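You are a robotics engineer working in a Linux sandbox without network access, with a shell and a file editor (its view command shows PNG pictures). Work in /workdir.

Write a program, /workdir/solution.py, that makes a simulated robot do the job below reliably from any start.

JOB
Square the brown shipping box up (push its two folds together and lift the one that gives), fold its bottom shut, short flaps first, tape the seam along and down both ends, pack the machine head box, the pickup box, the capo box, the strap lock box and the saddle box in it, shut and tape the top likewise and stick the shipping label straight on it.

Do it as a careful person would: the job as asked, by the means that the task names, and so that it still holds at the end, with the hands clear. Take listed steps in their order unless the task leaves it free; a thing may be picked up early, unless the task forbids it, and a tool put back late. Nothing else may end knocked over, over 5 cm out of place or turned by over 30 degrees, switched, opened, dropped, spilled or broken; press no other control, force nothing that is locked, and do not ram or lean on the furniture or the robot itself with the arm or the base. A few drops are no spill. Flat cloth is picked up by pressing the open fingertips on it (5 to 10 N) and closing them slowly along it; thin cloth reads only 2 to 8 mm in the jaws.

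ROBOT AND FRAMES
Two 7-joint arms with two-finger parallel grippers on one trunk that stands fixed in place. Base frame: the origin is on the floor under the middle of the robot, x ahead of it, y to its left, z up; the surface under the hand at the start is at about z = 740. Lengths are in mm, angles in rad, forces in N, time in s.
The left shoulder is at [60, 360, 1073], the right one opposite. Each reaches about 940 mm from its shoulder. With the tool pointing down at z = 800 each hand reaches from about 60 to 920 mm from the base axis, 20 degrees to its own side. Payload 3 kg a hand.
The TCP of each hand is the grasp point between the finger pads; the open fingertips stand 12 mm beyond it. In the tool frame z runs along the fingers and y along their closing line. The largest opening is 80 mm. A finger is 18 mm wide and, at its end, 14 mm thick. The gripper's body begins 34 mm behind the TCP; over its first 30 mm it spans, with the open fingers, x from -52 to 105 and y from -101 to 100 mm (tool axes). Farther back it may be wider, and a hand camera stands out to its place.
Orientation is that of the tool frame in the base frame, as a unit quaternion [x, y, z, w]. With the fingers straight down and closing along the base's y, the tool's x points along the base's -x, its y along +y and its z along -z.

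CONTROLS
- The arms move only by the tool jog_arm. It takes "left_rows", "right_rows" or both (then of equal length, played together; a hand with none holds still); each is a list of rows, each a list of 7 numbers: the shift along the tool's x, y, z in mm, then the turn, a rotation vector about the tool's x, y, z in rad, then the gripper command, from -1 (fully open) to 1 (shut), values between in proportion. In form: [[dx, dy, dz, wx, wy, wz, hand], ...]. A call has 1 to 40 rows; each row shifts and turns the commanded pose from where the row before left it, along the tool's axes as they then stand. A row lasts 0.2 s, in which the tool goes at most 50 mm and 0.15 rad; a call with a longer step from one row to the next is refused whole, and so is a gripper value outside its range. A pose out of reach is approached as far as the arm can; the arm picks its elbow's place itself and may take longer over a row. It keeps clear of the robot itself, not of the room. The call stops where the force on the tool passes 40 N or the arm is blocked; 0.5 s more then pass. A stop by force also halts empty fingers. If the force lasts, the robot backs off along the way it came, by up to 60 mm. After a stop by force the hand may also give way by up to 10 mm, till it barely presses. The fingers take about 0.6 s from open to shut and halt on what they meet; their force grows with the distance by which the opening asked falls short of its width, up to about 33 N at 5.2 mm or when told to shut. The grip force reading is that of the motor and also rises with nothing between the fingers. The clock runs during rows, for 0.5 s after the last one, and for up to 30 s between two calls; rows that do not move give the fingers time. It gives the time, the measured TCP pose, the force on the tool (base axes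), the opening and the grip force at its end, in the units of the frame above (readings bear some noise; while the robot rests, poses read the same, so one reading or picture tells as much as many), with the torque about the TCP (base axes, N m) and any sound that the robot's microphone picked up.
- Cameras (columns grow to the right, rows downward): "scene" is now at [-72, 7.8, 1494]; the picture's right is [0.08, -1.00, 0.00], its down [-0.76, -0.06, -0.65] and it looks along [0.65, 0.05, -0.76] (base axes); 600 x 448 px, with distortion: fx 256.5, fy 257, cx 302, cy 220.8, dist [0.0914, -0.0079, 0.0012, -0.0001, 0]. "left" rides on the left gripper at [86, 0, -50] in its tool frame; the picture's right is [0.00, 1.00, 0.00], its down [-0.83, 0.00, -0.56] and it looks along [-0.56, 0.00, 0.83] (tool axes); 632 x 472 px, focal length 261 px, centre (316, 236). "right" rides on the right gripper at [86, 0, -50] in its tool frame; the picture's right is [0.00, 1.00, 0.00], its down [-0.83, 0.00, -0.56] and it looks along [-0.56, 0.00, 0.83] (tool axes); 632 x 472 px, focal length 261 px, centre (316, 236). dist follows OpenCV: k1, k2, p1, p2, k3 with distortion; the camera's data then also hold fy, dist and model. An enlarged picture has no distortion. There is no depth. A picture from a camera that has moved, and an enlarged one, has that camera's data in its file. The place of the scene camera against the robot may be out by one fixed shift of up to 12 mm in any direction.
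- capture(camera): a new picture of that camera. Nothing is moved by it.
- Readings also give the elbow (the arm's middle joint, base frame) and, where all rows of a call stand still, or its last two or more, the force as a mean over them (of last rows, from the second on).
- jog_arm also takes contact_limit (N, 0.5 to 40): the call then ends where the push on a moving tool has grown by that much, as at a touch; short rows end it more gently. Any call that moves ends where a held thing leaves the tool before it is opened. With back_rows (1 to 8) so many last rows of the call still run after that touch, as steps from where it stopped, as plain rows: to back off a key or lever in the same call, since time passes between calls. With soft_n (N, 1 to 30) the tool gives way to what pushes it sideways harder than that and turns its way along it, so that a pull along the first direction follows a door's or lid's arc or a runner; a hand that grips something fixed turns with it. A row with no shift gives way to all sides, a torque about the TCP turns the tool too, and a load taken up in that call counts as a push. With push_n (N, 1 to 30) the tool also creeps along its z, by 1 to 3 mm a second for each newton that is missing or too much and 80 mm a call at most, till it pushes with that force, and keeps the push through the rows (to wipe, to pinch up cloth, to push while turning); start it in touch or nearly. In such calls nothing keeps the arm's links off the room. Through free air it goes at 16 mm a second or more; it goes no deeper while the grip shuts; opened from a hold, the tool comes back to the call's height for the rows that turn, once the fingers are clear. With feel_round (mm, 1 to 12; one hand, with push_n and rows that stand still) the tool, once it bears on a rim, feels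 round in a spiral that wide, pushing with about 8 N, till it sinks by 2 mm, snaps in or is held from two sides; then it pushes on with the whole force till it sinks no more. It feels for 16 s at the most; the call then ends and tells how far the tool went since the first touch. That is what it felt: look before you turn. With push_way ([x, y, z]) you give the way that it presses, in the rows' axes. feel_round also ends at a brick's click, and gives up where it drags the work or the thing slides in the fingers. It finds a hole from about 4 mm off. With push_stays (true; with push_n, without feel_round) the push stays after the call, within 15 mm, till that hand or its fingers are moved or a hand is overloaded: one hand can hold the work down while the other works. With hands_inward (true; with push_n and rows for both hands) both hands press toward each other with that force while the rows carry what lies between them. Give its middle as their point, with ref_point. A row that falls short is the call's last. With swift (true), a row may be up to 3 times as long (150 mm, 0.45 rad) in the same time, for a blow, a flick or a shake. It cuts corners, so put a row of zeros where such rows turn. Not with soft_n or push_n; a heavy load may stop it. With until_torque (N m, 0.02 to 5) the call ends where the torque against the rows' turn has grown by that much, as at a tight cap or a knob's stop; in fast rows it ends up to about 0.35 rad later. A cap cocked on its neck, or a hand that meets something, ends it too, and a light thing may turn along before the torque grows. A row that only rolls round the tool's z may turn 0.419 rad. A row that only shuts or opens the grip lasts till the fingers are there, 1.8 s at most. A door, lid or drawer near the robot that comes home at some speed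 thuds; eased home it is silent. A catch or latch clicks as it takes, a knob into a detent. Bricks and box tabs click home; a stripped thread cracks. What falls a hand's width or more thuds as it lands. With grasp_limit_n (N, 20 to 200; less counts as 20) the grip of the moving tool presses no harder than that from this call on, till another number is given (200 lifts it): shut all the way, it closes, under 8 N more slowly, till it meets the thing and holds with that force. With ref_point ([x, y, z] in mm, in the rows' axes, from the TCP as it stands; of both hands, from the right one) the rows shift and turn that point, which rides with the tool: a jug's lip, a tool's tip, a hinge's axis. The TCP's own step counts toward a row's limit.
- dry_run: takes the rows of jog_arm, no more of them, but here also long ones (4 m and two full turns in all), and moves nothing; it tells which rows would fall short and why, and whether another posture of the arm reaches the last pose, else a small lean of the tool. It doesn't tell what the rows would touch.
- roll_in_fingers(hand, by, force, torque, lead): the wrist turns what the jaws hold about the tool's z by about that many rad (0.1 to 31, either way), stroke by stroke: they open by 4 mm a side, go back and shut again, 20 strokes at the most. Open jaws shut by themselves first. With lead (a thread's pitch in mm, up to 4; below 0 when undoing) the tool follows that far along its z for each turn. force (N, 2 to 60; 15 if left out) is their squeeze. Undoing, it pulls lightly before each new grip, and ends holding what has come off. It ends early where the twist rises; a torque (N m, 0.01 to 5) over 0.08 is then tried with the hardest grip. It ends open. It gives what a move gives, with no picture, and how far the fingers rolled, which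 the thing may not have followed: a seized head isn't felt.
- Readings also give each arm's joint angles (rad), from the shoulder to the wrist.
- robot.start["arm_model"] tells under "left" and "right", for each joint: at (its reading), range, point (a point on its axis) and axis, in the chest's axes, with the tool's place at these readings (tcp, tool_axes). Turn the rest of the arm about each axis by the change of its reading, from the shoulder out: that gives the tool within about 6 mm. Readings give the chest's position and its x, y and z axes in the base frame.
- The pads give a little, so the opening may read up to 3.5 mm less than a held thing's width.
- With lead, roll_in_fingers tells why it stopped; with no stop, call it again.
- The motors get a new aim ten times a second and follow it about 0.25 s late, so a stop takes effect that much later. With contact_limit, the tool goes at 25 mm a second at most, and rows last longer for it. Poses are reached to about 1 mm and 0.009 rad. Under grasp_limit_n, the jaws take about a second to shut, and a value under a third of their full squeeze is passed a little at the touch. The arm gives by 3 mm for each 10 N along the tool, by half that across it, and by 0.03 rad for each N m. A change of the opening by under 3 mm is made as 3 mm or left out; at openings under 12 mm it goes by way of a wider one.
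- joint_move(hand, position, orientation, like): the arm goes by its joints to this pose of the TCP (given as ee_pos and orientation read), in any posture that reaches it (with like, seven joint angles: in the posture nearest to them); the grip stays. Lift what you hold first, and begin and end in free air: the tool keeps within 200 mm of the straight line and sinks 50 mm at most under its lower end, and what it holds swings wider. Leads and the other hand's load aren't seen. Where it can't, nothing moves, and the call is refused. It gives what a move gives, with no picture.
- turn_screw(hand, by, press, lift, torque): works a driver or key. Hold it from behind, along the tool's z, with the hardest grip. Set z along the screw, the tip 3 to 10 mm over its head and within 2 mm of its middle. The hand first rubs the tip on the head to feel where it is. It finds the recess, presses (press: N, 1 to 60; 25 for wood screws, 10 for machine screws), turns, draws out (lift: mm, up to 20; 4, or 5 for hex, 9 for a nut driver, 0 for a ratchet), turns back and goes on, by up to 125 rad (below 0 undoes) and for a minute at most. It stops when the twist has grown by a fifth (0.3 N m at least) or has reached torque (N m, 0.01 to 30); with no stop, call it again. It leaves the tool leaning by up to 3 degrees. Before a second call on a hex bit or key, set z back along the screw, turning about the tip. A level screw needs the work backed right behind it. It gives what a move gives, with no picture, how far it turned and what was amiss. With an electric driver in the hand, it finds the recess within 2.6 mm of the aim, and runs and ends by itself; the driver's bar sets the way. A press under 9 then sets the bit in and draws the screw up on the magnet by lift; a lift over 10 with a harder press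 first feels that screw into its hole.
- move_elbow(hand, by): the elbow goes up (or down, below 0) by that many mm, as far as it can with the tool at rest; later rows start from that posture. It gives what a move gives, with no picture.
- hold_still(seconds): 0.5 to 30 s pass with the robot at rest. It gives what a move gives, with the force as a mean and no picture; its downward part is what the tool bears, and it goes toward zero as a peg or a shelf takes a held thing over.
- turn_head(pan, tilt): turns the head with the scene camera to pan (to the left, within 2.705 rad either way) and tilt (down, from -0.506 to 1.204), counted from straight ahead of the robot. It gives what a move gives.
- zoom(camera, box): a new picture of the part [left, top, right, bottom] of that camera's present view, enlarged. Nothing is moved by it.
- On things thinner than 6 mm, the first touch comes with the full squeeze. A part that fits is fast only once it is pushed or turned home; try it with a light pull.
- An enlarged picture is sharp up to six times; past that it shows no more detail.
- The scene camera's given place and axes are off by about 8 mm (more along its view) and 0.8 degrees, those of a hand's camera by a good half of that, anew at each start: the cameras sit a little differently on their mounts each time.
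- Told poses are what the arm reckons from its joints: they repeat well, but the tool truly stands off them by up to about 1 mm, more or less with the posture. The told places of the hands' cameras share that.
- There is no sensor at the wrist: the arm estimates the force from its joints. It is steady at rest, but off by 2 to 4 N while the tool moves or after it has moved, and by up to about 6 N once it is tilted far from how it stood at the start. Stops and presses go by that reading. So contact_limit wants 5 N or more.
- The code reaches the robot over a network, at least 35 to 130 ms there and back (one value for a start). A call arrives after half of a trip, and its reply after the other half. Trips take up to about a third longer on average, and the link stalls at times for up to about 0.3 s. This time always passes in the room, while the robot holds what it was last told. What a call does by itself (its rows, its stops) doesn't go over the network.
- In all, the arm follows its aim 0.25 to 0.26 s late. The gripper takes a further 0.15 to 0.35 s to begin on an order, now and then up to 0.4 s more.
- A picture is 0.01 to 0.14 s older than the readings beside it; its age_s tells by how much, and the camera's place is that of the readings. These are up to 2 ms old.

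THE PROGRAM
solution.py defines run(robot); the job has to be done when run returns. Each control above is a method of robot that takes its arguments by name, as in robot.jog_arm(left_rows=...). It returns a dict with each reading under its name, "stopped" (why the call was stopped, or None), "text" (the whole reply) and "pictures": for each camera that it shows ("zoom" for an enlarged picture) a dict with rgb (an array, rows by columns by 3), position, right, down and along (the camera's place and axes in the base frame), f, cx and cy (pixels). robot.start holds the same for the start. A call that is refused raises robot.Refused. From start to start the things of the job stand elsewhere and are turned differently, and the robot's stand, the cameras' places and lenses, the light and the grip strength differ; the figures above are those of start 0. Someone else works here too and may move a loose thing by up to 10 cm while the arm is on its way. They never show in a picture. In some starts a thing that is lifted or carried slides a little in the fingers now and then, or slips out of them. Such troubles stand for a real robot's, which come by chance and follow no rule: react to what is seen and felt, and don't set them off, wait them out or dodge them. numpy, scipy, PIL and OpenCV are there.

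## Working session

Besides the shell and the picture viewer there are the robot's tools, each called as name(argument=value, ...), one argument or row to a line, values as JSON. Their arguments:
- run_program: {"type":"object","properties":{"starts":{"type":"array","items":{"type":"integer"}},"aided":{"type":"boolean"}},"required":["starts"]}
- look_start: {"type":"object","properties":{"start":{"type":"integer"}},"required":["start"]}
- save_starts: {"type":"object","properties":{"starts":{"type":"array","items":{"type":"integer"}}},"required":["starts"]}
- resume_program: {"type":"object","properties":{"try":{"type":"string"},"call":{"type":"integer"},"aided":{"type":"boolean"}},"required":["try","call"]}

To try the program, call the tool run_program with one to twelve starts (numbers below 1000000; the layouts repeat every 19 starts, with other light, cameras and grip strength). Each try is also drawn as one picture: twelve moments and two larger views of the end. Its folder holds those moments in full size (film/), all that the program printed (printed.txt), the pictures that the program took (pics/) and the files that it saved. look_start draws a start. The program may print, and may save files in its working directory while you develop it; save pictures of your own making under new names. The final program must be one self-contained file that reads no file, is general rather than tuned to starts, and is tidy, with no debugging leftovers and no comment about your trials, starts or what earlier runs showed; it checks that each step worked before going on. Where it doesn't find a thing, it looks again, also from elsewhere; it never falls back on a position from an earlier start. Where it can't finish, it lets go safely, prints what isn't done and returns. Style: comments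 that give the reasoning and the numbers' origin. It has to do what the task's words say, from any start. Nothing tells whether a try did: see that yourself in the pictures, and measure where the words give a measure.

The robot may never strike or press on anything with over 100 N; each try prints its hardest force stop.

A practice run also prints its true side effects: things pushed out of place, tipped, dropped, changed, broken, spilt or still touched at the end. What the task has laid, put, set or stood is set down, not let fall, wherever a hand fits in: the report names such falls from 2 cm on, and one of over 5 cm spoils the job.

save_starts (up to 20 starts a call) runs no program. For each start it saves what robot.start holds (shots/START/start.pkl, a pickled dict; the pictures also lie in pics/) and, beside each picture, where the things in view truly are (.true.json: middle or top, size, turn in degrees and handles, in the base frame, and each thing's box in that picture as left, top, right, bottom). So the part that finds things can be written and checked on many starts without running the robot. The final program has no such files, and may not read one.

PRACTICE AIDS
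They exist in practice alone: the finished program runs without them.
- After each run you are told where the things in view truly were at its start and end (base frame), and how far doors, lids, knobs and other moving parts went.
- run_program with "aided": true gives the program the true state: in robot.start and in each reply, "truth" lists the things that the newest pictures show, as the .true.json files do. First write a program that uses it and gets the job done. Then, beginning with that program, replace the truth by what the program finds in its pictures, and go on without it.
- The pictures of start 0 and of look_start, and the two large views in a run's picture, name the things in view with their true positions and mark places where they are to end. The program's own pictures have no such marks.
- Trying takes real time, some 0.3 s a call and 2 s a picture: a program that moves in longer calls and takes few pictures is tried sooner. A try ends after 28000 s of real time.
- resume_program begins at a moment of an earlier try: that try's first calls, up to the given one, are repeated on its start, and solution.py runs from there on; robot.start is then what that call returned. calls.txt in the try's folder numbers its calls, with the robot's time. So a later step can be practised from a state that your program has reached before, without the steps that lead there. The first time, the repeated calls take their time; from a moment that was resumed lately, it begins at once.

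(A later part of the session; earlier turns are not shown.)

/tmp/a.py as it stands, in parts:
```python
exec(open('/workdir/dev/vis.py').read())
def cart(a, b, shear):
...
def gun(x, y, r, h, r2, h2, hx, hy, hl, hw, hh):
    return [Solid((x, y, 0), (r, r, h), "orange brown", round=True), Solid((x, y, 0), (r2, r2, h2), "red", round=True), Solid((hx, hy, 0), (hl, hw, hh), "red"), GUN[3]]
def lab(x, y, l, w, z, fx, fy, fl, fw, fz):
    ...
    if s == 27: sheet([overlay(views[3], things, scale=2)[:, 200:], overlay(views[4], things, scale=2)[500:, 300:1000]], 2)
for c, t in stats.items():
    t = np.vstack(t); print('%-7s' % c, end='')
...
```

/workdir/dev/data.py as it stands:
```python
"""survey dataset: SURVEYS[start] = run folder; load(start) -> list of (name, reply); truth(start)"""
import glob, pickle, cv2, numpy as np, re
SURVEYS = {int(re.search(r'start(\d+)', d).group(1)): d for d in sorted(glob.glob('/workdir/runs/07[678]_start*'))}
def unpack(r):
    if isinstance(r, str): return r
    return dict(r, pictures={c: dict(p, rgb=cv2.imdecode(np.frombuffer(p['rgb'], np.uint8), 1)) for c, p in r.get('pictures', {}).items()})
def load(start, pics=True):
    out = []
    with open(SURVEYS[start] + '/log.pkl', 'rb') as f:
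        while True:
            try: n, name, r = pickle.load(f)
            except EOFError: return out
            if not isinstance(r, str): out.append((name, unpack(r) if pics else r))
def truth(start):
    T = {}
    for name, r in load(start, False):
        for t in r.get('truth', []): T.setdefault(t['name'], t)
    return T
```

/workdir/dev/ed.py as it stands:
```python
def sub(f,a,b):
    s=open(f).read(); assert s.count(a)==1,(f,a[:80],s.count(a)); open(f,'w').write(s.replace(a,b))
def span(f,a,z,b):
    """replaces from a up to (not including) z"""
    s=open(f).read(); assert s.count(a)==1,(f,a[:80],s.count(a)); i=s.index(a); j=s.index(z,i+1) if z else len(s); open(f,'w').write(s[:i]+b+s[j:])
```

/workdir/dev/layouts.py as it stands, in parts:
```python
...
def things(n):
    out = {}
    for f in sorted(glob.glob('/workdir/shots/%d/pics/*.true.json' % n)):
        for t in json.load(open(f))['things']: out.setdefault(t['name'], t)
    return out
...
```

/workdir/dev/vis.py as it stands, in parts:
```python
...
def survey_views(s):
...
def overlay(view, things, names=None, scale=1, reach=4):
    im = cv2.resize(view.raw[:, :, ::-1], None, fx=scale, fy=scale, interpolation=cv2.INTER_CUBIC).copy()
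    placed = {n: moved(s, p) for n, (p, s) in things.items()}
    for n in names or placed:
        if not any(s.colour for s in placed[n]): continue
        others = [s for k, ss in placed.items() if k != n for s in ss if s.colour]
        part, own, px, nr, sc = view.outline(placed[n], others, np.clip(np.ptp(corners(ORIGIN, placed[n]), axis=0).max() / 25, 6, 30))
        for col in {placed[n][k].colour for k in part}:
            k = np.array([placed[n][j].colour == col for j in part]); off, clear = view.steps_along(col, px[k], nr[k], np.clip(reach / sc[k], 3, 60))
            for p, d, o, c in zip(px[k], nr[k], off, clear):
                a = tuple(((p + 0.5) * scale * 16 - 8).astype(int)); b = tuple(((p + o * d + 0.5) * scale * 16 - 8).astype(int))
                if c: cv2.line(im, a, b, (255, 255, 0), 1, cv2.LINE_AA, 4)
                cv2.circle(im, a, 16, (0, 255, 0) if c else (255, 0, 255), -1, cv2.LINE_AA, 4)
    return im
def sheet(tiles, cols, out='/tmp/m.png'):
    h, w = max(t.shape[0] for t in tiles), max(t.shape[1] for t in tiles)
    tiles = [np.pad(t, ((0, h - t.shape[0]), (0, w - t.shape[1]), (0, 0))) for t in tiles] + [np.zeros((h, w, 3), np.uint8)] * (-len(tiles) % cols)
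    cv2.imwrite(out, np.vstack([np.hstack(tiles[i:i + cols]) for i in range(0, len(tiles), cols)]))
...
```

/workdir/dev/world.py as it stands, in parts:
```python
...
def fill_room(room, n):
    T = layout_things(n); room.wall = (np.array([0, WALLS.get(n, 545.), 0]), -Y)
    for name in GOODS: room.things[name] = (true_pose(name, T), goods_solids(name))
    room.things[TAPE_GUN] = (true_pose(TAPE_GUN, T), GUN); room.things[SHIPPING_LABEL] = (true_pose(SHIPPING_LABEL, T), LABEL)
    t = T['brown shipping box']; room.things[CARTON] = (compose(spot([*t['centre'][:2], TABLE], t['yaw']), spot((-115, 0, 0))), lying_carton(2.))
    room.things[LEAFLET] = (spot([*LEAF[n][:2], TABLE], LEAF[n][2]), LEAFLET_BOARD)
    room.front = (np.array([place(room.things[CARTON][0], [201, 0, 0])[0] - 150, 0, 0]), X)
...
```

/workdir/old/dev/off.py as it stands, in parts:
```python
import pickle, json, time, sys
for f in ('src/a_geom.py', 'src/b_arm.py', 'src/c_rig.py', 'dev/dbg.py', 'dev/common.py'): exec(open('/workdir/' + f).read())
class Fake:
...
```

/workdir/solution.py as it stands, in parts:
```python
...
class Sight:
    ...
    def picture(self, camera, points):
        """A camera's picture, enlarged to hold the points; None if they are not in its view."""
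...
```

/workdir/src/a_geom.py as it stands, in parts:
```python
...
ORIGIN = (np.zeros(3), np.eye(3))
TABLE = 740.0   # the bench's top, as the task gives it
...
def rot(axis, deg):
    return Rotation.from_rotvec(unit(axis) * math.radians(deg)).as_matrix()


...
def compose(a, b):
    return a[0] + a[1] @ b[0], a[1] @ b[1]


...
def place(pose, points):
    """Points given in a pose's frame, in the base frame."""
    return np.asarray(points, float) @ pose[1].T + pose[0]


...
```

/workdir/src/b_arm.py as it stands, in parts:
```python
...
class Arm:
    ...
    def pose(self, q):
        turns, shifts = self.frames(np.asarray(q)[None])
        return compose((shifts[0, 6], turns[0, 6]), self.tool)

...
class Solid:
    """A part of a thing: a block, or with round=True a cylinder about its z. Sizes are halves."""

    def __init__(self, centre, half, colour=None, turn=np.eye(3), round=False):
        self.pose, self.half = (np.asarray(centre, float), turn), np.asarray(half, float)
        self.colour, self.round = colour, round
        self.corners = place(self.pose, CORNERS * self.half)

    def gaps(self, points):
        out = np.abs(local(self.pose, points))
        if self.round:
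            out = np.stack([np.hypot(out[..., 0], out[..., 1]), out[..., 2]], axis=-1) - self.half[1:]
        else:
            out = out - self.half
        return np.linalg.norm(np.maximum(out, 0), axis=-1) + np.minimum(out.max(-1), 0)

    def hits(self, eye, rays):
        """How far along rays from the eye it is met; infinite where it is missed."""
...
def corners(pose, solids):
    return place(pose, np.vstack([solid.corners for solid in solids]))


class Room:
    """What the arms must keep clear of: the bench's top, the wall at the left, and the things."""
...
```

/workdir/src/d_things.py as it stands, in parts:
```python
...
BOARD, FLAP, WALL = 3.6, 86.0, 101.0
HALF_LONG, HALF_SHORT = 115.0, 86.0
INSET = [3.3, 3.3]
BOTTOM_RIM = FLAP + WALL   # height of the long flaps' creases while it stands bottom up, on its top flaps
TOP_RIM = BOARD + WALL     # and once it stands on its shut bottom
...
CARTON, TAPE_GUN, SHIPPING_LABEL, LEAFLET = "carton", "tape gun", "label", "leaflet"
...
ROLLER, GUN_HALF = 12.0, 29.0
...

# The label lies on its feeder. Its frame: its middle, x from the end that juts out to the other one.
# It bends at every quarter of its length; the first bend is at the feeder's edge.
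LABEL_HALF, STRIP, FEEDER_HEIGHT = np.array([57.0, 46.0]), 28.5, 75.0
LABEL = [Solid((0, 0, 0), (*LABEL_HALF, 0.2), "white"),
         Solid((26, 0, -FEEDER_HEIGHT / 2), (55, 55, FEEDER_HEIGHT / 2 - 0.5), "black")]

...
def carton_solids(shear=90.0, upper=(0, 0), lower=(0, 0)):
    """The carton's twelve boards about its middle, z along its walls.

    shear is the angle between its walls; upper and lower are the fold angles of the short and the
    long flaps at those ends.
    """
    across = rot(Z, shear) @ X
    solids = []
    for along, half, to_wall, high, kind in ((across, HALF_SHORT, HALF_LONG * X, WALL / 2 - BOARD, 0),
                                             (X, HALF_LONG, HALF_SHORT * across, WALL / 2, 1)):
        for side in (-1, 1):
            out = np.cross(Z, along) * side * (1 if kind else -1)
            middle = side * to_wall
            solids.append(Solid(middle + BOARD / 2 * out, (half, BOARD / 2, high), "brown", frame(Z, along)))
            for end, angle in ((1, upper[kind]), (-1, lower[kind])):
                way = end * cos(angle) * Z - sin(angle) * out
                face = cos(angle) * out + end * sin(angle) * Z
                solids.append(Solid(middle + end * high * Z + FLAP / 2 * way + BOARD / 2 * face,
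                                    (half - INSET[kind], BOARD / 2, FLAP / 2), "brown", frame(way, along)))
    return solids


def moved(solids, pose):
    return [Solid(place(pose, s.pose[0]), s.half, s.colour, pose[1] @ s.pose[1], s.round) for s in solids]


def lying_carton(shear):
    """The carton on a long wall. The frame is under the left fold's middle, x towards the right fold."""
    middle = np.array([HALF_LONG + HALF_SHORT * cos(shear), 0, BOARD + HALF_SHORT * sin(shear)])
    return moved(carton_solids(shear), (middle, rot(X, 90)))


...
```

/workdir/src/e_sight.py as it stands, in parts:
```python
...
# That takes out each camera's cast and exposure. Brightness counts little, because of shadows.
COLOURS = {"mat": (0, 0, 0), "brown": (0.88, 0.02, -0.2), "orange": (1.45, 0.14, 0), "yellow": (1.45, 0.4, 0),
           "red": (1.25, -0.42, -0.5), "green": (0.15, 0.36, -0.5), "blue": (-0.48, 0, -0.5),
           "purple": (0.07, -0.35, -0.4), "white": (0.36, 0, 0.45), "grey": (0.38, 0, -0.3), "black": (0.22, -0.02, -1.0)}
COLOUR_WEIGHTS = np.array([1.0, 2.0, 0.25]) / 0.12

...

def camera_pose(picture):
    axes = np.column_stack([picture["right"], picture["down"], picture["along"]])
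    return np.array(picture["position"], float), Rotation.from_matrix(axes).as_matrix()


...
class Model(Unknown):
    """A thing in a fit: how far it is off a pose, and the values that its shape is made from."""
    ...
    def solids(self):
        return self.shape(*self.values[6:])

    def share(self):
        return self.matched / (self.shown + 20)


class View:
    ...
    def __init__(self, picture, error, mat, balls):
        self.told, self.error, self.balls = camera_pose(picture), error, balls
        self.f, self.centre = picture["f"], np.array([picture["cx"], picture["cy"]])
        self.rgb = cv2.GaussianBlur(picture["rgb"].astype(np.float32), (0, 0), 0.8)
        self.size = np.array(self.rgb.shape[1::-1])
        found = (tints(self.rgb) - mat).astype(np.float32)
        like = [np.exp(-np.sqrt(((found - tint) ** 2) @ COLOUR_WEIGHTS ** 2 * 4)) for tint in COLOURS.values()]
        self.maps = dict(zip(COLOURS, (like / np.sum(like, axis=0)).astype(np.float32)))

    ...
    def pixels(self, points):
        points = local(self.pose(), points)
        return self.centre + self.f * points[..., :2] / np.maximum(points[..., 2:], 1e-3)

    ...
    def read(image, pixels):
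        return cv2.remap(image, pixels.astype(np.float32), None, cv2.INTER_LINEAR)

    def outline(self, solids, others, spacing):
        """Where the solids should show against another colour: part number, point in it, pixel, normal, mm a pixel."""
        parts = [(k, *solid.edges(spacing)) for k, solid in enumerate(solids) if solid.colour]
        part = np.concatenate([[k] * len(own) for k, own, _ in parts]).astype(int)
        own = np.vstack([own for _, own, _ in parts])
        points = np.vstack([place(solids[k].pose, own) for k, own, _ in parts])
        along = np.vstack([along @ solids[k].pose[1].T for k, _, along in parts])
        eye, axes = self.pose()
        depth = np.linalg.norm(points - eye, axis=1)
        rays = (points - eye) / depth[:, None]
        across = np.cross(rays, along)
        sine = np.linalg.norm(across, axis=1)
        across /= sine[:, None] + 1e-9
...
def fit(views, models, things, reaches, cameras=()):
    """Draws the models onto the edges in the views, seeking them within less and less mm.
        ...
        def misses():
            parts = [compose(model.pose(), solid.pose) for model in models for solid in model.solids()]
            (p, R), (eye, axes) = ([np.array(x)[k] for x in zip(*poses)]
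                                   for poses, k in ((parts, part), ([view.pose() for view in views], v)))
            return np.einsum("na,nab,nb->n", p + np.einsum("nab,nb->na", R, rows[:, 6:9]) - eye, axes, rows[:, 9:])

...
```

View /tmp/m.png

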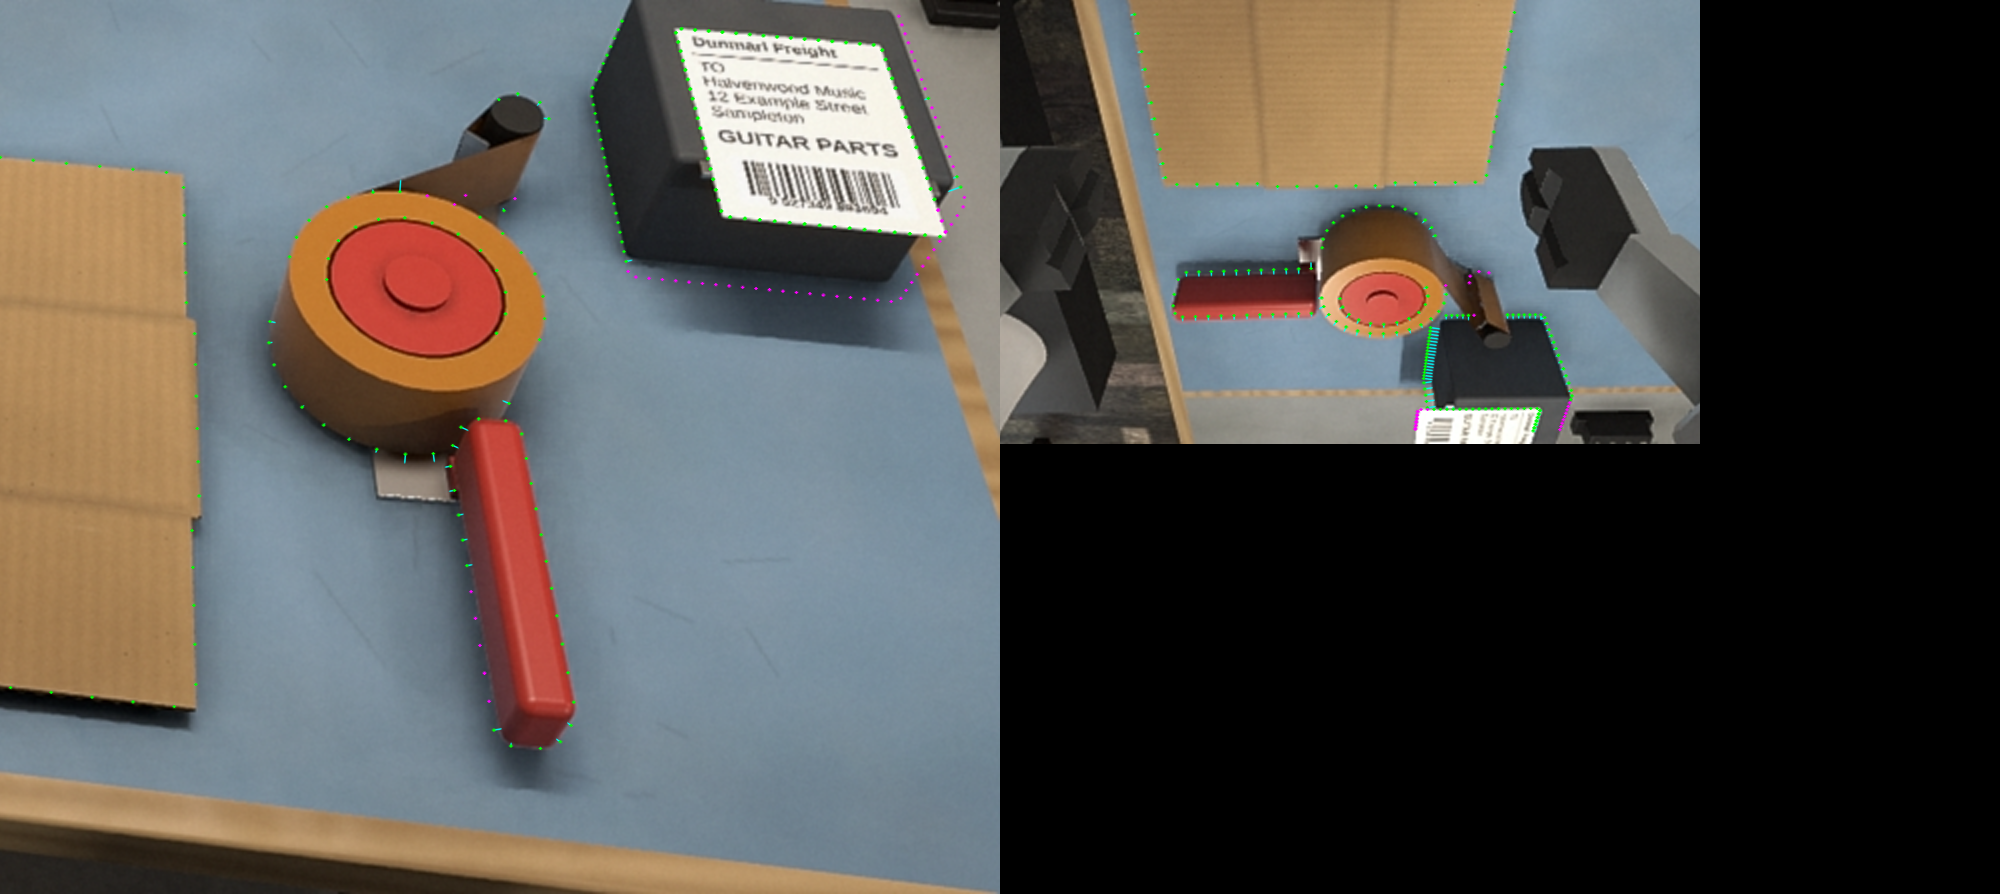

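```bash
cd /workdir && PYTHONPATH=dev python3 - <<'EOF'
from ed import *
sub('src/b_arm.py', '''    """A part of a thing: a block, or with round=True a cylinder about its z. Sizes are halves."""

    def __init__(self, centre, half, colour=None, turn=np.eye(3), round=False):
        self.pose, self.half = (np.asarray(centre, float), turn), np.asarray(half, float)
        self.colour, self.round = colour, round
''', '''    """A part of a thing: a block, or with round=True a cylinder about its z. Sizes are halves.

    A vague part helps to find the thing by its colour, but its outline is not measured.
    """

    def __init__(self, centre, half, colour=None, turn=np.eye(3), round=False, vague=False):
        self.pose, self.half = (np.asarray(centre, float), turn), np.asarray(half, float)
        self.colour, self.round, self.vague = colour, round, vague or not colour
''')
sub('src/d_things.py', 'pose[1] @ s.pose[1], s.round) for', 'pose[1] @ s.pose[1], s.round, s.vague) for')
sub('src/d_things.py', '''    return moved(carton_solids(shear), (middle, rot(X, 90)))
''', '''    solids = moved(carton_solids(shear), (middle, rot(X, 90)))
    for solid in solids[3:9]:   # the two lower walls, with their flaps, lie in the upper ones' black shadow
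        solid.vague = shear < 12
    return solids
''')
sub('src/e_sight.py', 'for k, solid in enumerate(solids) if solid.colour]\n        part', 'for k, solid in enumerate(solids) if not solid.vague]\n        part')
sub('src/e_sight.py', "own = np.vstack([own for _, own, _ in parts])", "own = np.vstack([own / solids[k].half for k, own, _ in parts])")
sub('src/e_sight.py', '''            parts = [compose(model.pose(), solid.pose) for model in models for solid in model.solids()]
''', '''            parts = [compose(model.pose(), (s.pose[0], s.pose[1] * s.half)) for model in models for s in model.solids()]
''')
span('src/e_sight.py', 'COLOURS = {', 'COLOUR_WEIGHTS', '''COLOURS = {"mat": [(0, 0, -0.2)], "brown": [(0.87, 0.03, -0.3)], "orange": [(1.48, 0.15, -0.1)],
           "yellow": [(1.48, 0.36, 0), (1.04, 0.22, -0.6)], "red": [(1.4, -0.44, -0.3), (1.1, -0.4, -1.0)],
           "green": [(0.16, 0.34, -0.7)], "blue": [(-0.48, 0, -0.7)], "purple": [(0.09, -0.36, -0.3), (0, -0.27, -1.0)],
           "white": [(0.38, 0, 0.45)], "grey": [(0.4, -0.02, -0.4)], "black": [(0.17, -0.03, -1.1)]}
''')
sub('src/e_sight.py', '''        like = [np.exp(-np.sqrt(((found - tint) ** 2) @ COLOUR_WEIGHTS ** 2 * 4)) for tint in COLOURS.values()]
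''', '''        like = [sum(np.exp(-np.sqrt((found - tint) ** 2 @ COLOUR_WEIGHTS ** 2)) for tint in np.float32(shades))
                for shades in COLOURS.values()]
''')
sub('src/e_sight.py', 'COLOUR_WEIGHTS = np.array([1.0, 2.0, 0.25]) / 0.12', 'COLOUR_WEIGHTS = np.float32([16, 32, 4])')
sub('src/e_sight.py', '(like / np.sum(like, axis=0)).astype(np.float32)', 'like / np.sum(like, axis=0)')
sub('dev/vis.py', 'if not any(s.colour for s in placed[n]): continue', 'if all(s.vague for s in placed[n]): continue')
EOF
python3 - <<'EOF'
exec(open('/workdir/dev/vis.py').read())
for s in lying_carton(2.): print(s.pose[0], s.half, s.vague)
EOF
sed -i 's/"red"), GUN\[3\]\]/"red"), Solid((0, 0, 0), (12, 12, 26), "black", round=True, vague=True)]/; s/^for c, t in stats.items():/for c, t in []:/' /tmp/a.py; python3 /tmp/a.py
```

```text
[85.9  0.   8.4] [86.   1.8 46.9] False
[ 85.9 -89.9   8.4] [82.7  1.8 43. ] False
[85.9 89.9  8.4] [82.7  1.8 43. ] False
[316.   -0.    4.8] [86.   1.8 46.9] True
[316.  -89.9   4.8] [82.7  1.8 43. ] True
[316.   89.9   4.8] [82.7  1.8 43. ] True
[115.   -0.    1.8] [115.    1.8  50.5] True
[115.  -93.5   1.8] [111.7   1.8  43. ] True
[115.   93.5   1.8] [111.7   1.8  43. ] True
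[286.9   0.   11.4] [115.    1.8  50.5] False
[286.9 -93.5  11.4] [111.7   1.8  43. ] False
[286.9  93.5  11.4] [111.7   1.8  43. ] False
22 [3.5 3.7 2.4]   0.3  -2.4  0.5 | [-101.8   60.7   53.3   25.2   38.    25.  -225.8   32.8   64.3    9.7   14.4] | [ 2.2  2.5 57.8 46.3  1.  33.   2.5 53.9 58.6 -1.5]
24 [3.6 4.2 2.5]  -0.2  -2.5  0.4 | [-104.4   59.8   54.1   23.6   38.2   23.8 -228.9   31.5   64.5   10.2   14.2] | [ 1.1 -1.  57.7 46.1 -0.7 31.  -0.4 53.2 59.7 -1.8]
27 [3.2 3.6 2.3]   0.3   0.5  0.1 | [-102.4   60.4   53.5   24.3   37.8   24.1 -226.6   33.5   64.     9.6   14.8] | [ 1.2  1.2 57.7 46.2  0.4 31.2  1.4 53.9 58.6 -1.9]
30 [3.8 3.8 2.4]  -0.6  -1.8  0.6 | [-103.4   60.9   53.6   24.4   38.    24.2 -227.5   34.2   63.8    9.5   14.9] | [ 1.3  2.3 57.7 45.9 -0.8 30.6  2.9 53.2 59.3 -2. ]
32 [3.7 3.9 2.7]   0.2  -0.2 -0.2 | [-103.3   60.4   53.7   24.7   38.    25.  -227.3   33.2   64.1    9.6   14.4] | [-0.1  2.2 57.5 46.   1.1 30.   2.5 51.8 59.  -1.2]
36 [3.6 3.9 2.5]   0.3  -0.6  0.2 | [-103.5   60.8   53.3   25.3   38.    25.  -227.2   33.4   64.2    9.5   14.9] | [ 1.5  1.8 57.8 46.3  0.8 32.   1.7 53.6 58.6 -2.2]
```

```bash
cd /workdir && PYTHONPATH=dev python3 - <<'EOF'
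from ed import *
sub('src/d_things.py', '(half - INSET[kind], BOARD / 2, FLAP / 2)', '(half - BOARD, BOARD / 2, FLAP / 2)')
sub('src/d_things.py', 'INSET = [3.3, 3.3]\n', '')
span('src/d_things.py', 'GUN = [', '\n# The label lies', '''GUN = [Solid((-105.5, 59.5, 0), (54, 54, 24), "orange brown", round=True),
       Solid((-105.5, 59.5, 0), (38, 38, 24.5), "red", round=True),
       Solid((-229.5, 33, 0), (64.3, 9.7, 14.5), "red"),
       Solid((0, 0, 0), (ROLLER, ROLLER, 25), "black", round=True, vague=True),
       Solid((-85, 30, -22), (85, 35, 7))]
''')
sub('src/d_things.py', '(55, 55, FEEDER_HEIGHT / 2 - 0.5), "black")', '(54, 59, FEEDER_HEIGHT / 2 - 0.5), "black", vague=True)')
sub('src/d_things.py', 'Solid((26, 0, -FEEDER', 'Solid((30, 0, -FEEDER')
sub('src/e_sight.py', 'np.array([picture["cx"], picture["cy"]])', 'np.array([picture["cx"], picture["cy"]]) - HALF_PX')
sub('src/e_sight.py', 'def camera_pose', 'HALF_PX = 0.5\ndef camera_pose')
EOF
cat > /tmp/a.py <<'EOF'
exec(open('/workdir/dev/vis.py').read())
for a in sys.argv[1:]: exec(a)
E = {}; rms = []
for s in (22, 23, 25, 26, 27, 29, 33, 36):
    views, errors = survey_views(s); room = Room(); fill_room(room, s % 19); things = room.things; truth = dict(things)
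    models = [Model(n, p, (lambda s=s: s)) for n, (p, s) in things.items() if n not in (LEAFLET, CARTON)] + [Model(CARTON, things[CARTON][0], lambda: lying_carton(2.4))]
    fit(views[1:], models[-1:], things, (30, 15, 8), errors.values()); fit(views[1:], models, things, (8, 4, 3), errors.values())
    rows, miss, good = fit.last; rms.append([np.median(np.abs(miss[(good > 0) & (rows[:, 1] == k)])) for k in range(3)] + [np.median(np.abs(miss[(good > 0) & (rows[:, 1] > 2)]))])
    for m in models:
        c = corners(ORIGIN, m.solids()).mean(0); t = truth[m.name][0]; E.setdefault(m.name, []).append([*(place(m.pose(), c) - place(t, c))[:2], m.values[5], m.share()])
for n, e in E.items(): print('%-17s mean' % n, np.mean(e, 0).round(2).tolist(), 'sd', np.std(e, 0).round(2).tolist())
print(np.mean(rms, 0).round(3).tolist()); print(np.array(E[CARTON]).T[:3])
EOF
python3 /tmp/a.py > /tmp/o1 & python3 /tmp/a.py HALF_PX=0 > /tmp/o2; wait; cat /tmp/o1 /tmp/o2
```

```text
machine head box  mean [-1.17, -0.75, 0.15, 0.76] sd [1.15, 0.41, 0.3, 0.04]
pickup box        mean [-0.57, -0.92, 0.19, 0.72] sd [1.02, 0.45, 0.38, 0.05]
capo box          mean [-0.9, -0.59, -0.04, 0.73] sd [1.39, 0.58, 0.58, 0.08]
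strap lock box    mean [-1.04, -0.27, -0.26, 0.72] sd [1.28, 0.71, 0.74, 0.08]
saddle box        mean [-0.6, 0.07, 0.15, 0.77] sd [0.37, 0.67, 0.54, 0.06]
tape gun          mean [1.41, 0.82, 0.17, 0.9] sd [1.25, 0.33, 0.19, 0.01]
label             mean [0.12, 0.92, -0.04, 0.89] sd [1.3, 0.67, 0.17, 0.04]
carton            mean [-0.15, -0.26, 0.11, 0.98] sd [0.42, 0.18, 0.18, 0.03]
[0.446, 0.211, 0.204, 0.434]
[[-0.5 -0.5 -0.4 -0.4  0.8 -0.3  0.   0.2]
 [-0.4 -0.1 -0.1 -0.5  0.  -0.5 -0.4 -0.3]
 [ 0.5  0.2  0.   0.1  0.1 -0.1 -0.1  0.1]]
machine head box  mean [-1.42, -0.57, 0.18, 0.76] sd [1.17, 0.35, 0.33, 0.04]
pickup box        mean [-0.82, -0.83, 0.2, 0.72] sd [1.06, 0.56, 0.39, 0.05]
capo box          mean [-1.19, -0.34, -0.05, 0.72] sd [1.42, 0.56, 0.53, 0.08]
strap lock box    mean [-1.17, 0.09, -0.17, 0.71] sd [1.35, 0.71, 0.73, 0.08]
saddle box        mean [-0.61, 0.33, 0.25, 0.76] sd [0.36, 0.67, 0.54, 0.06]
tape gun          mean [1.77, 0.84, 0.23, 0.9] sd [1.29, 0.35, 0.19, 0.01]
label             mean [0.72, 0.91, 0.04, 0.89] sd [1.37, 0.68, 0.18, 0.04]
carton            mean [-0.15, -0.25, 0.17, 0.98] sd [0.42, 0.18, 0.19, 0.02]
[0.45, 0.208, 0.226, 0.433]
[[-0.5 -0.5 -0.4 -0.4  0.8 -0.3 -0.   0.2]
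 [-0.4 -0.  -0.  -0.4  0.  -0.4 -0.4 -0.3]
 [ 0.6  0.2  0.1  0.2  0.2  0.  -0.1  0.2]]
```

```bash
cd /workdir && PYTHONPATH=dev python3 - <<'EOF'
from ed import *
sub('src/e_sight.py', ' - HALF_PX', ' - 0.5')
sub('src/e_sight.py', 'HALF_PX = 0.5\n', '')
EOF
cat >> dev/vis.py <<'EOF'
def calibrated(s):
    views, errors = survey_views(s); room = Room(); fill_room(room, s % 19); things = room.things
    models = [Model(n, p, (lambda s=s: s)) for n, (p, s) in things.items() if n not in (LEAFLET, CARTON)] + [Model(CARTON, things[CARTON][0], lambda: lying_carton(2.4))]
    fit(views[1:], models[-1:], things, (30, 15, 8), errors.values()); fit(views[1:], models, things, (8, 4, 3), errors.values())
    return views, errors, things
def ortho(view, z=TABLE, S=0.7, box=(150, 1250, -750, 750)):
    xs = np.arange(box[1], box[0], -1 / S); ys = np.arange(box[3], box[2], -1 / S); P = np.stack(np.broadcast_arrays(xs[:, None], ys[None], z), -1)
    im = view.read(view.raw[:, :, ::-1].copy(), view.pixels(P))
    for x in range(200, box[1], 100): r = int((box[1] - x) * S); im[r, ::3] = 255; cv2.putText(im, str(x), (0, r), 0, 0.4, (0, 255, 255))
    for y in range(-700, box[3], 100): c = int((box[3] - y) * S); im[::3, c] = 255; cv2.putText(im, str(y), (c, 10), 0, 0.4, (0, 255, 255))
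    return im
EOF
cat > /tmp/a.py <<'EOF'
exec(open('/workdir/dev/vis.py').read())
T = []
for s in (25, 31):
    views, errors, things = calibrated(s); T.append(ortho(views[0], S=0.62))
sheet(T, 2)
EOF
python3 /tmp/a.py
```

```text
(no output)
```

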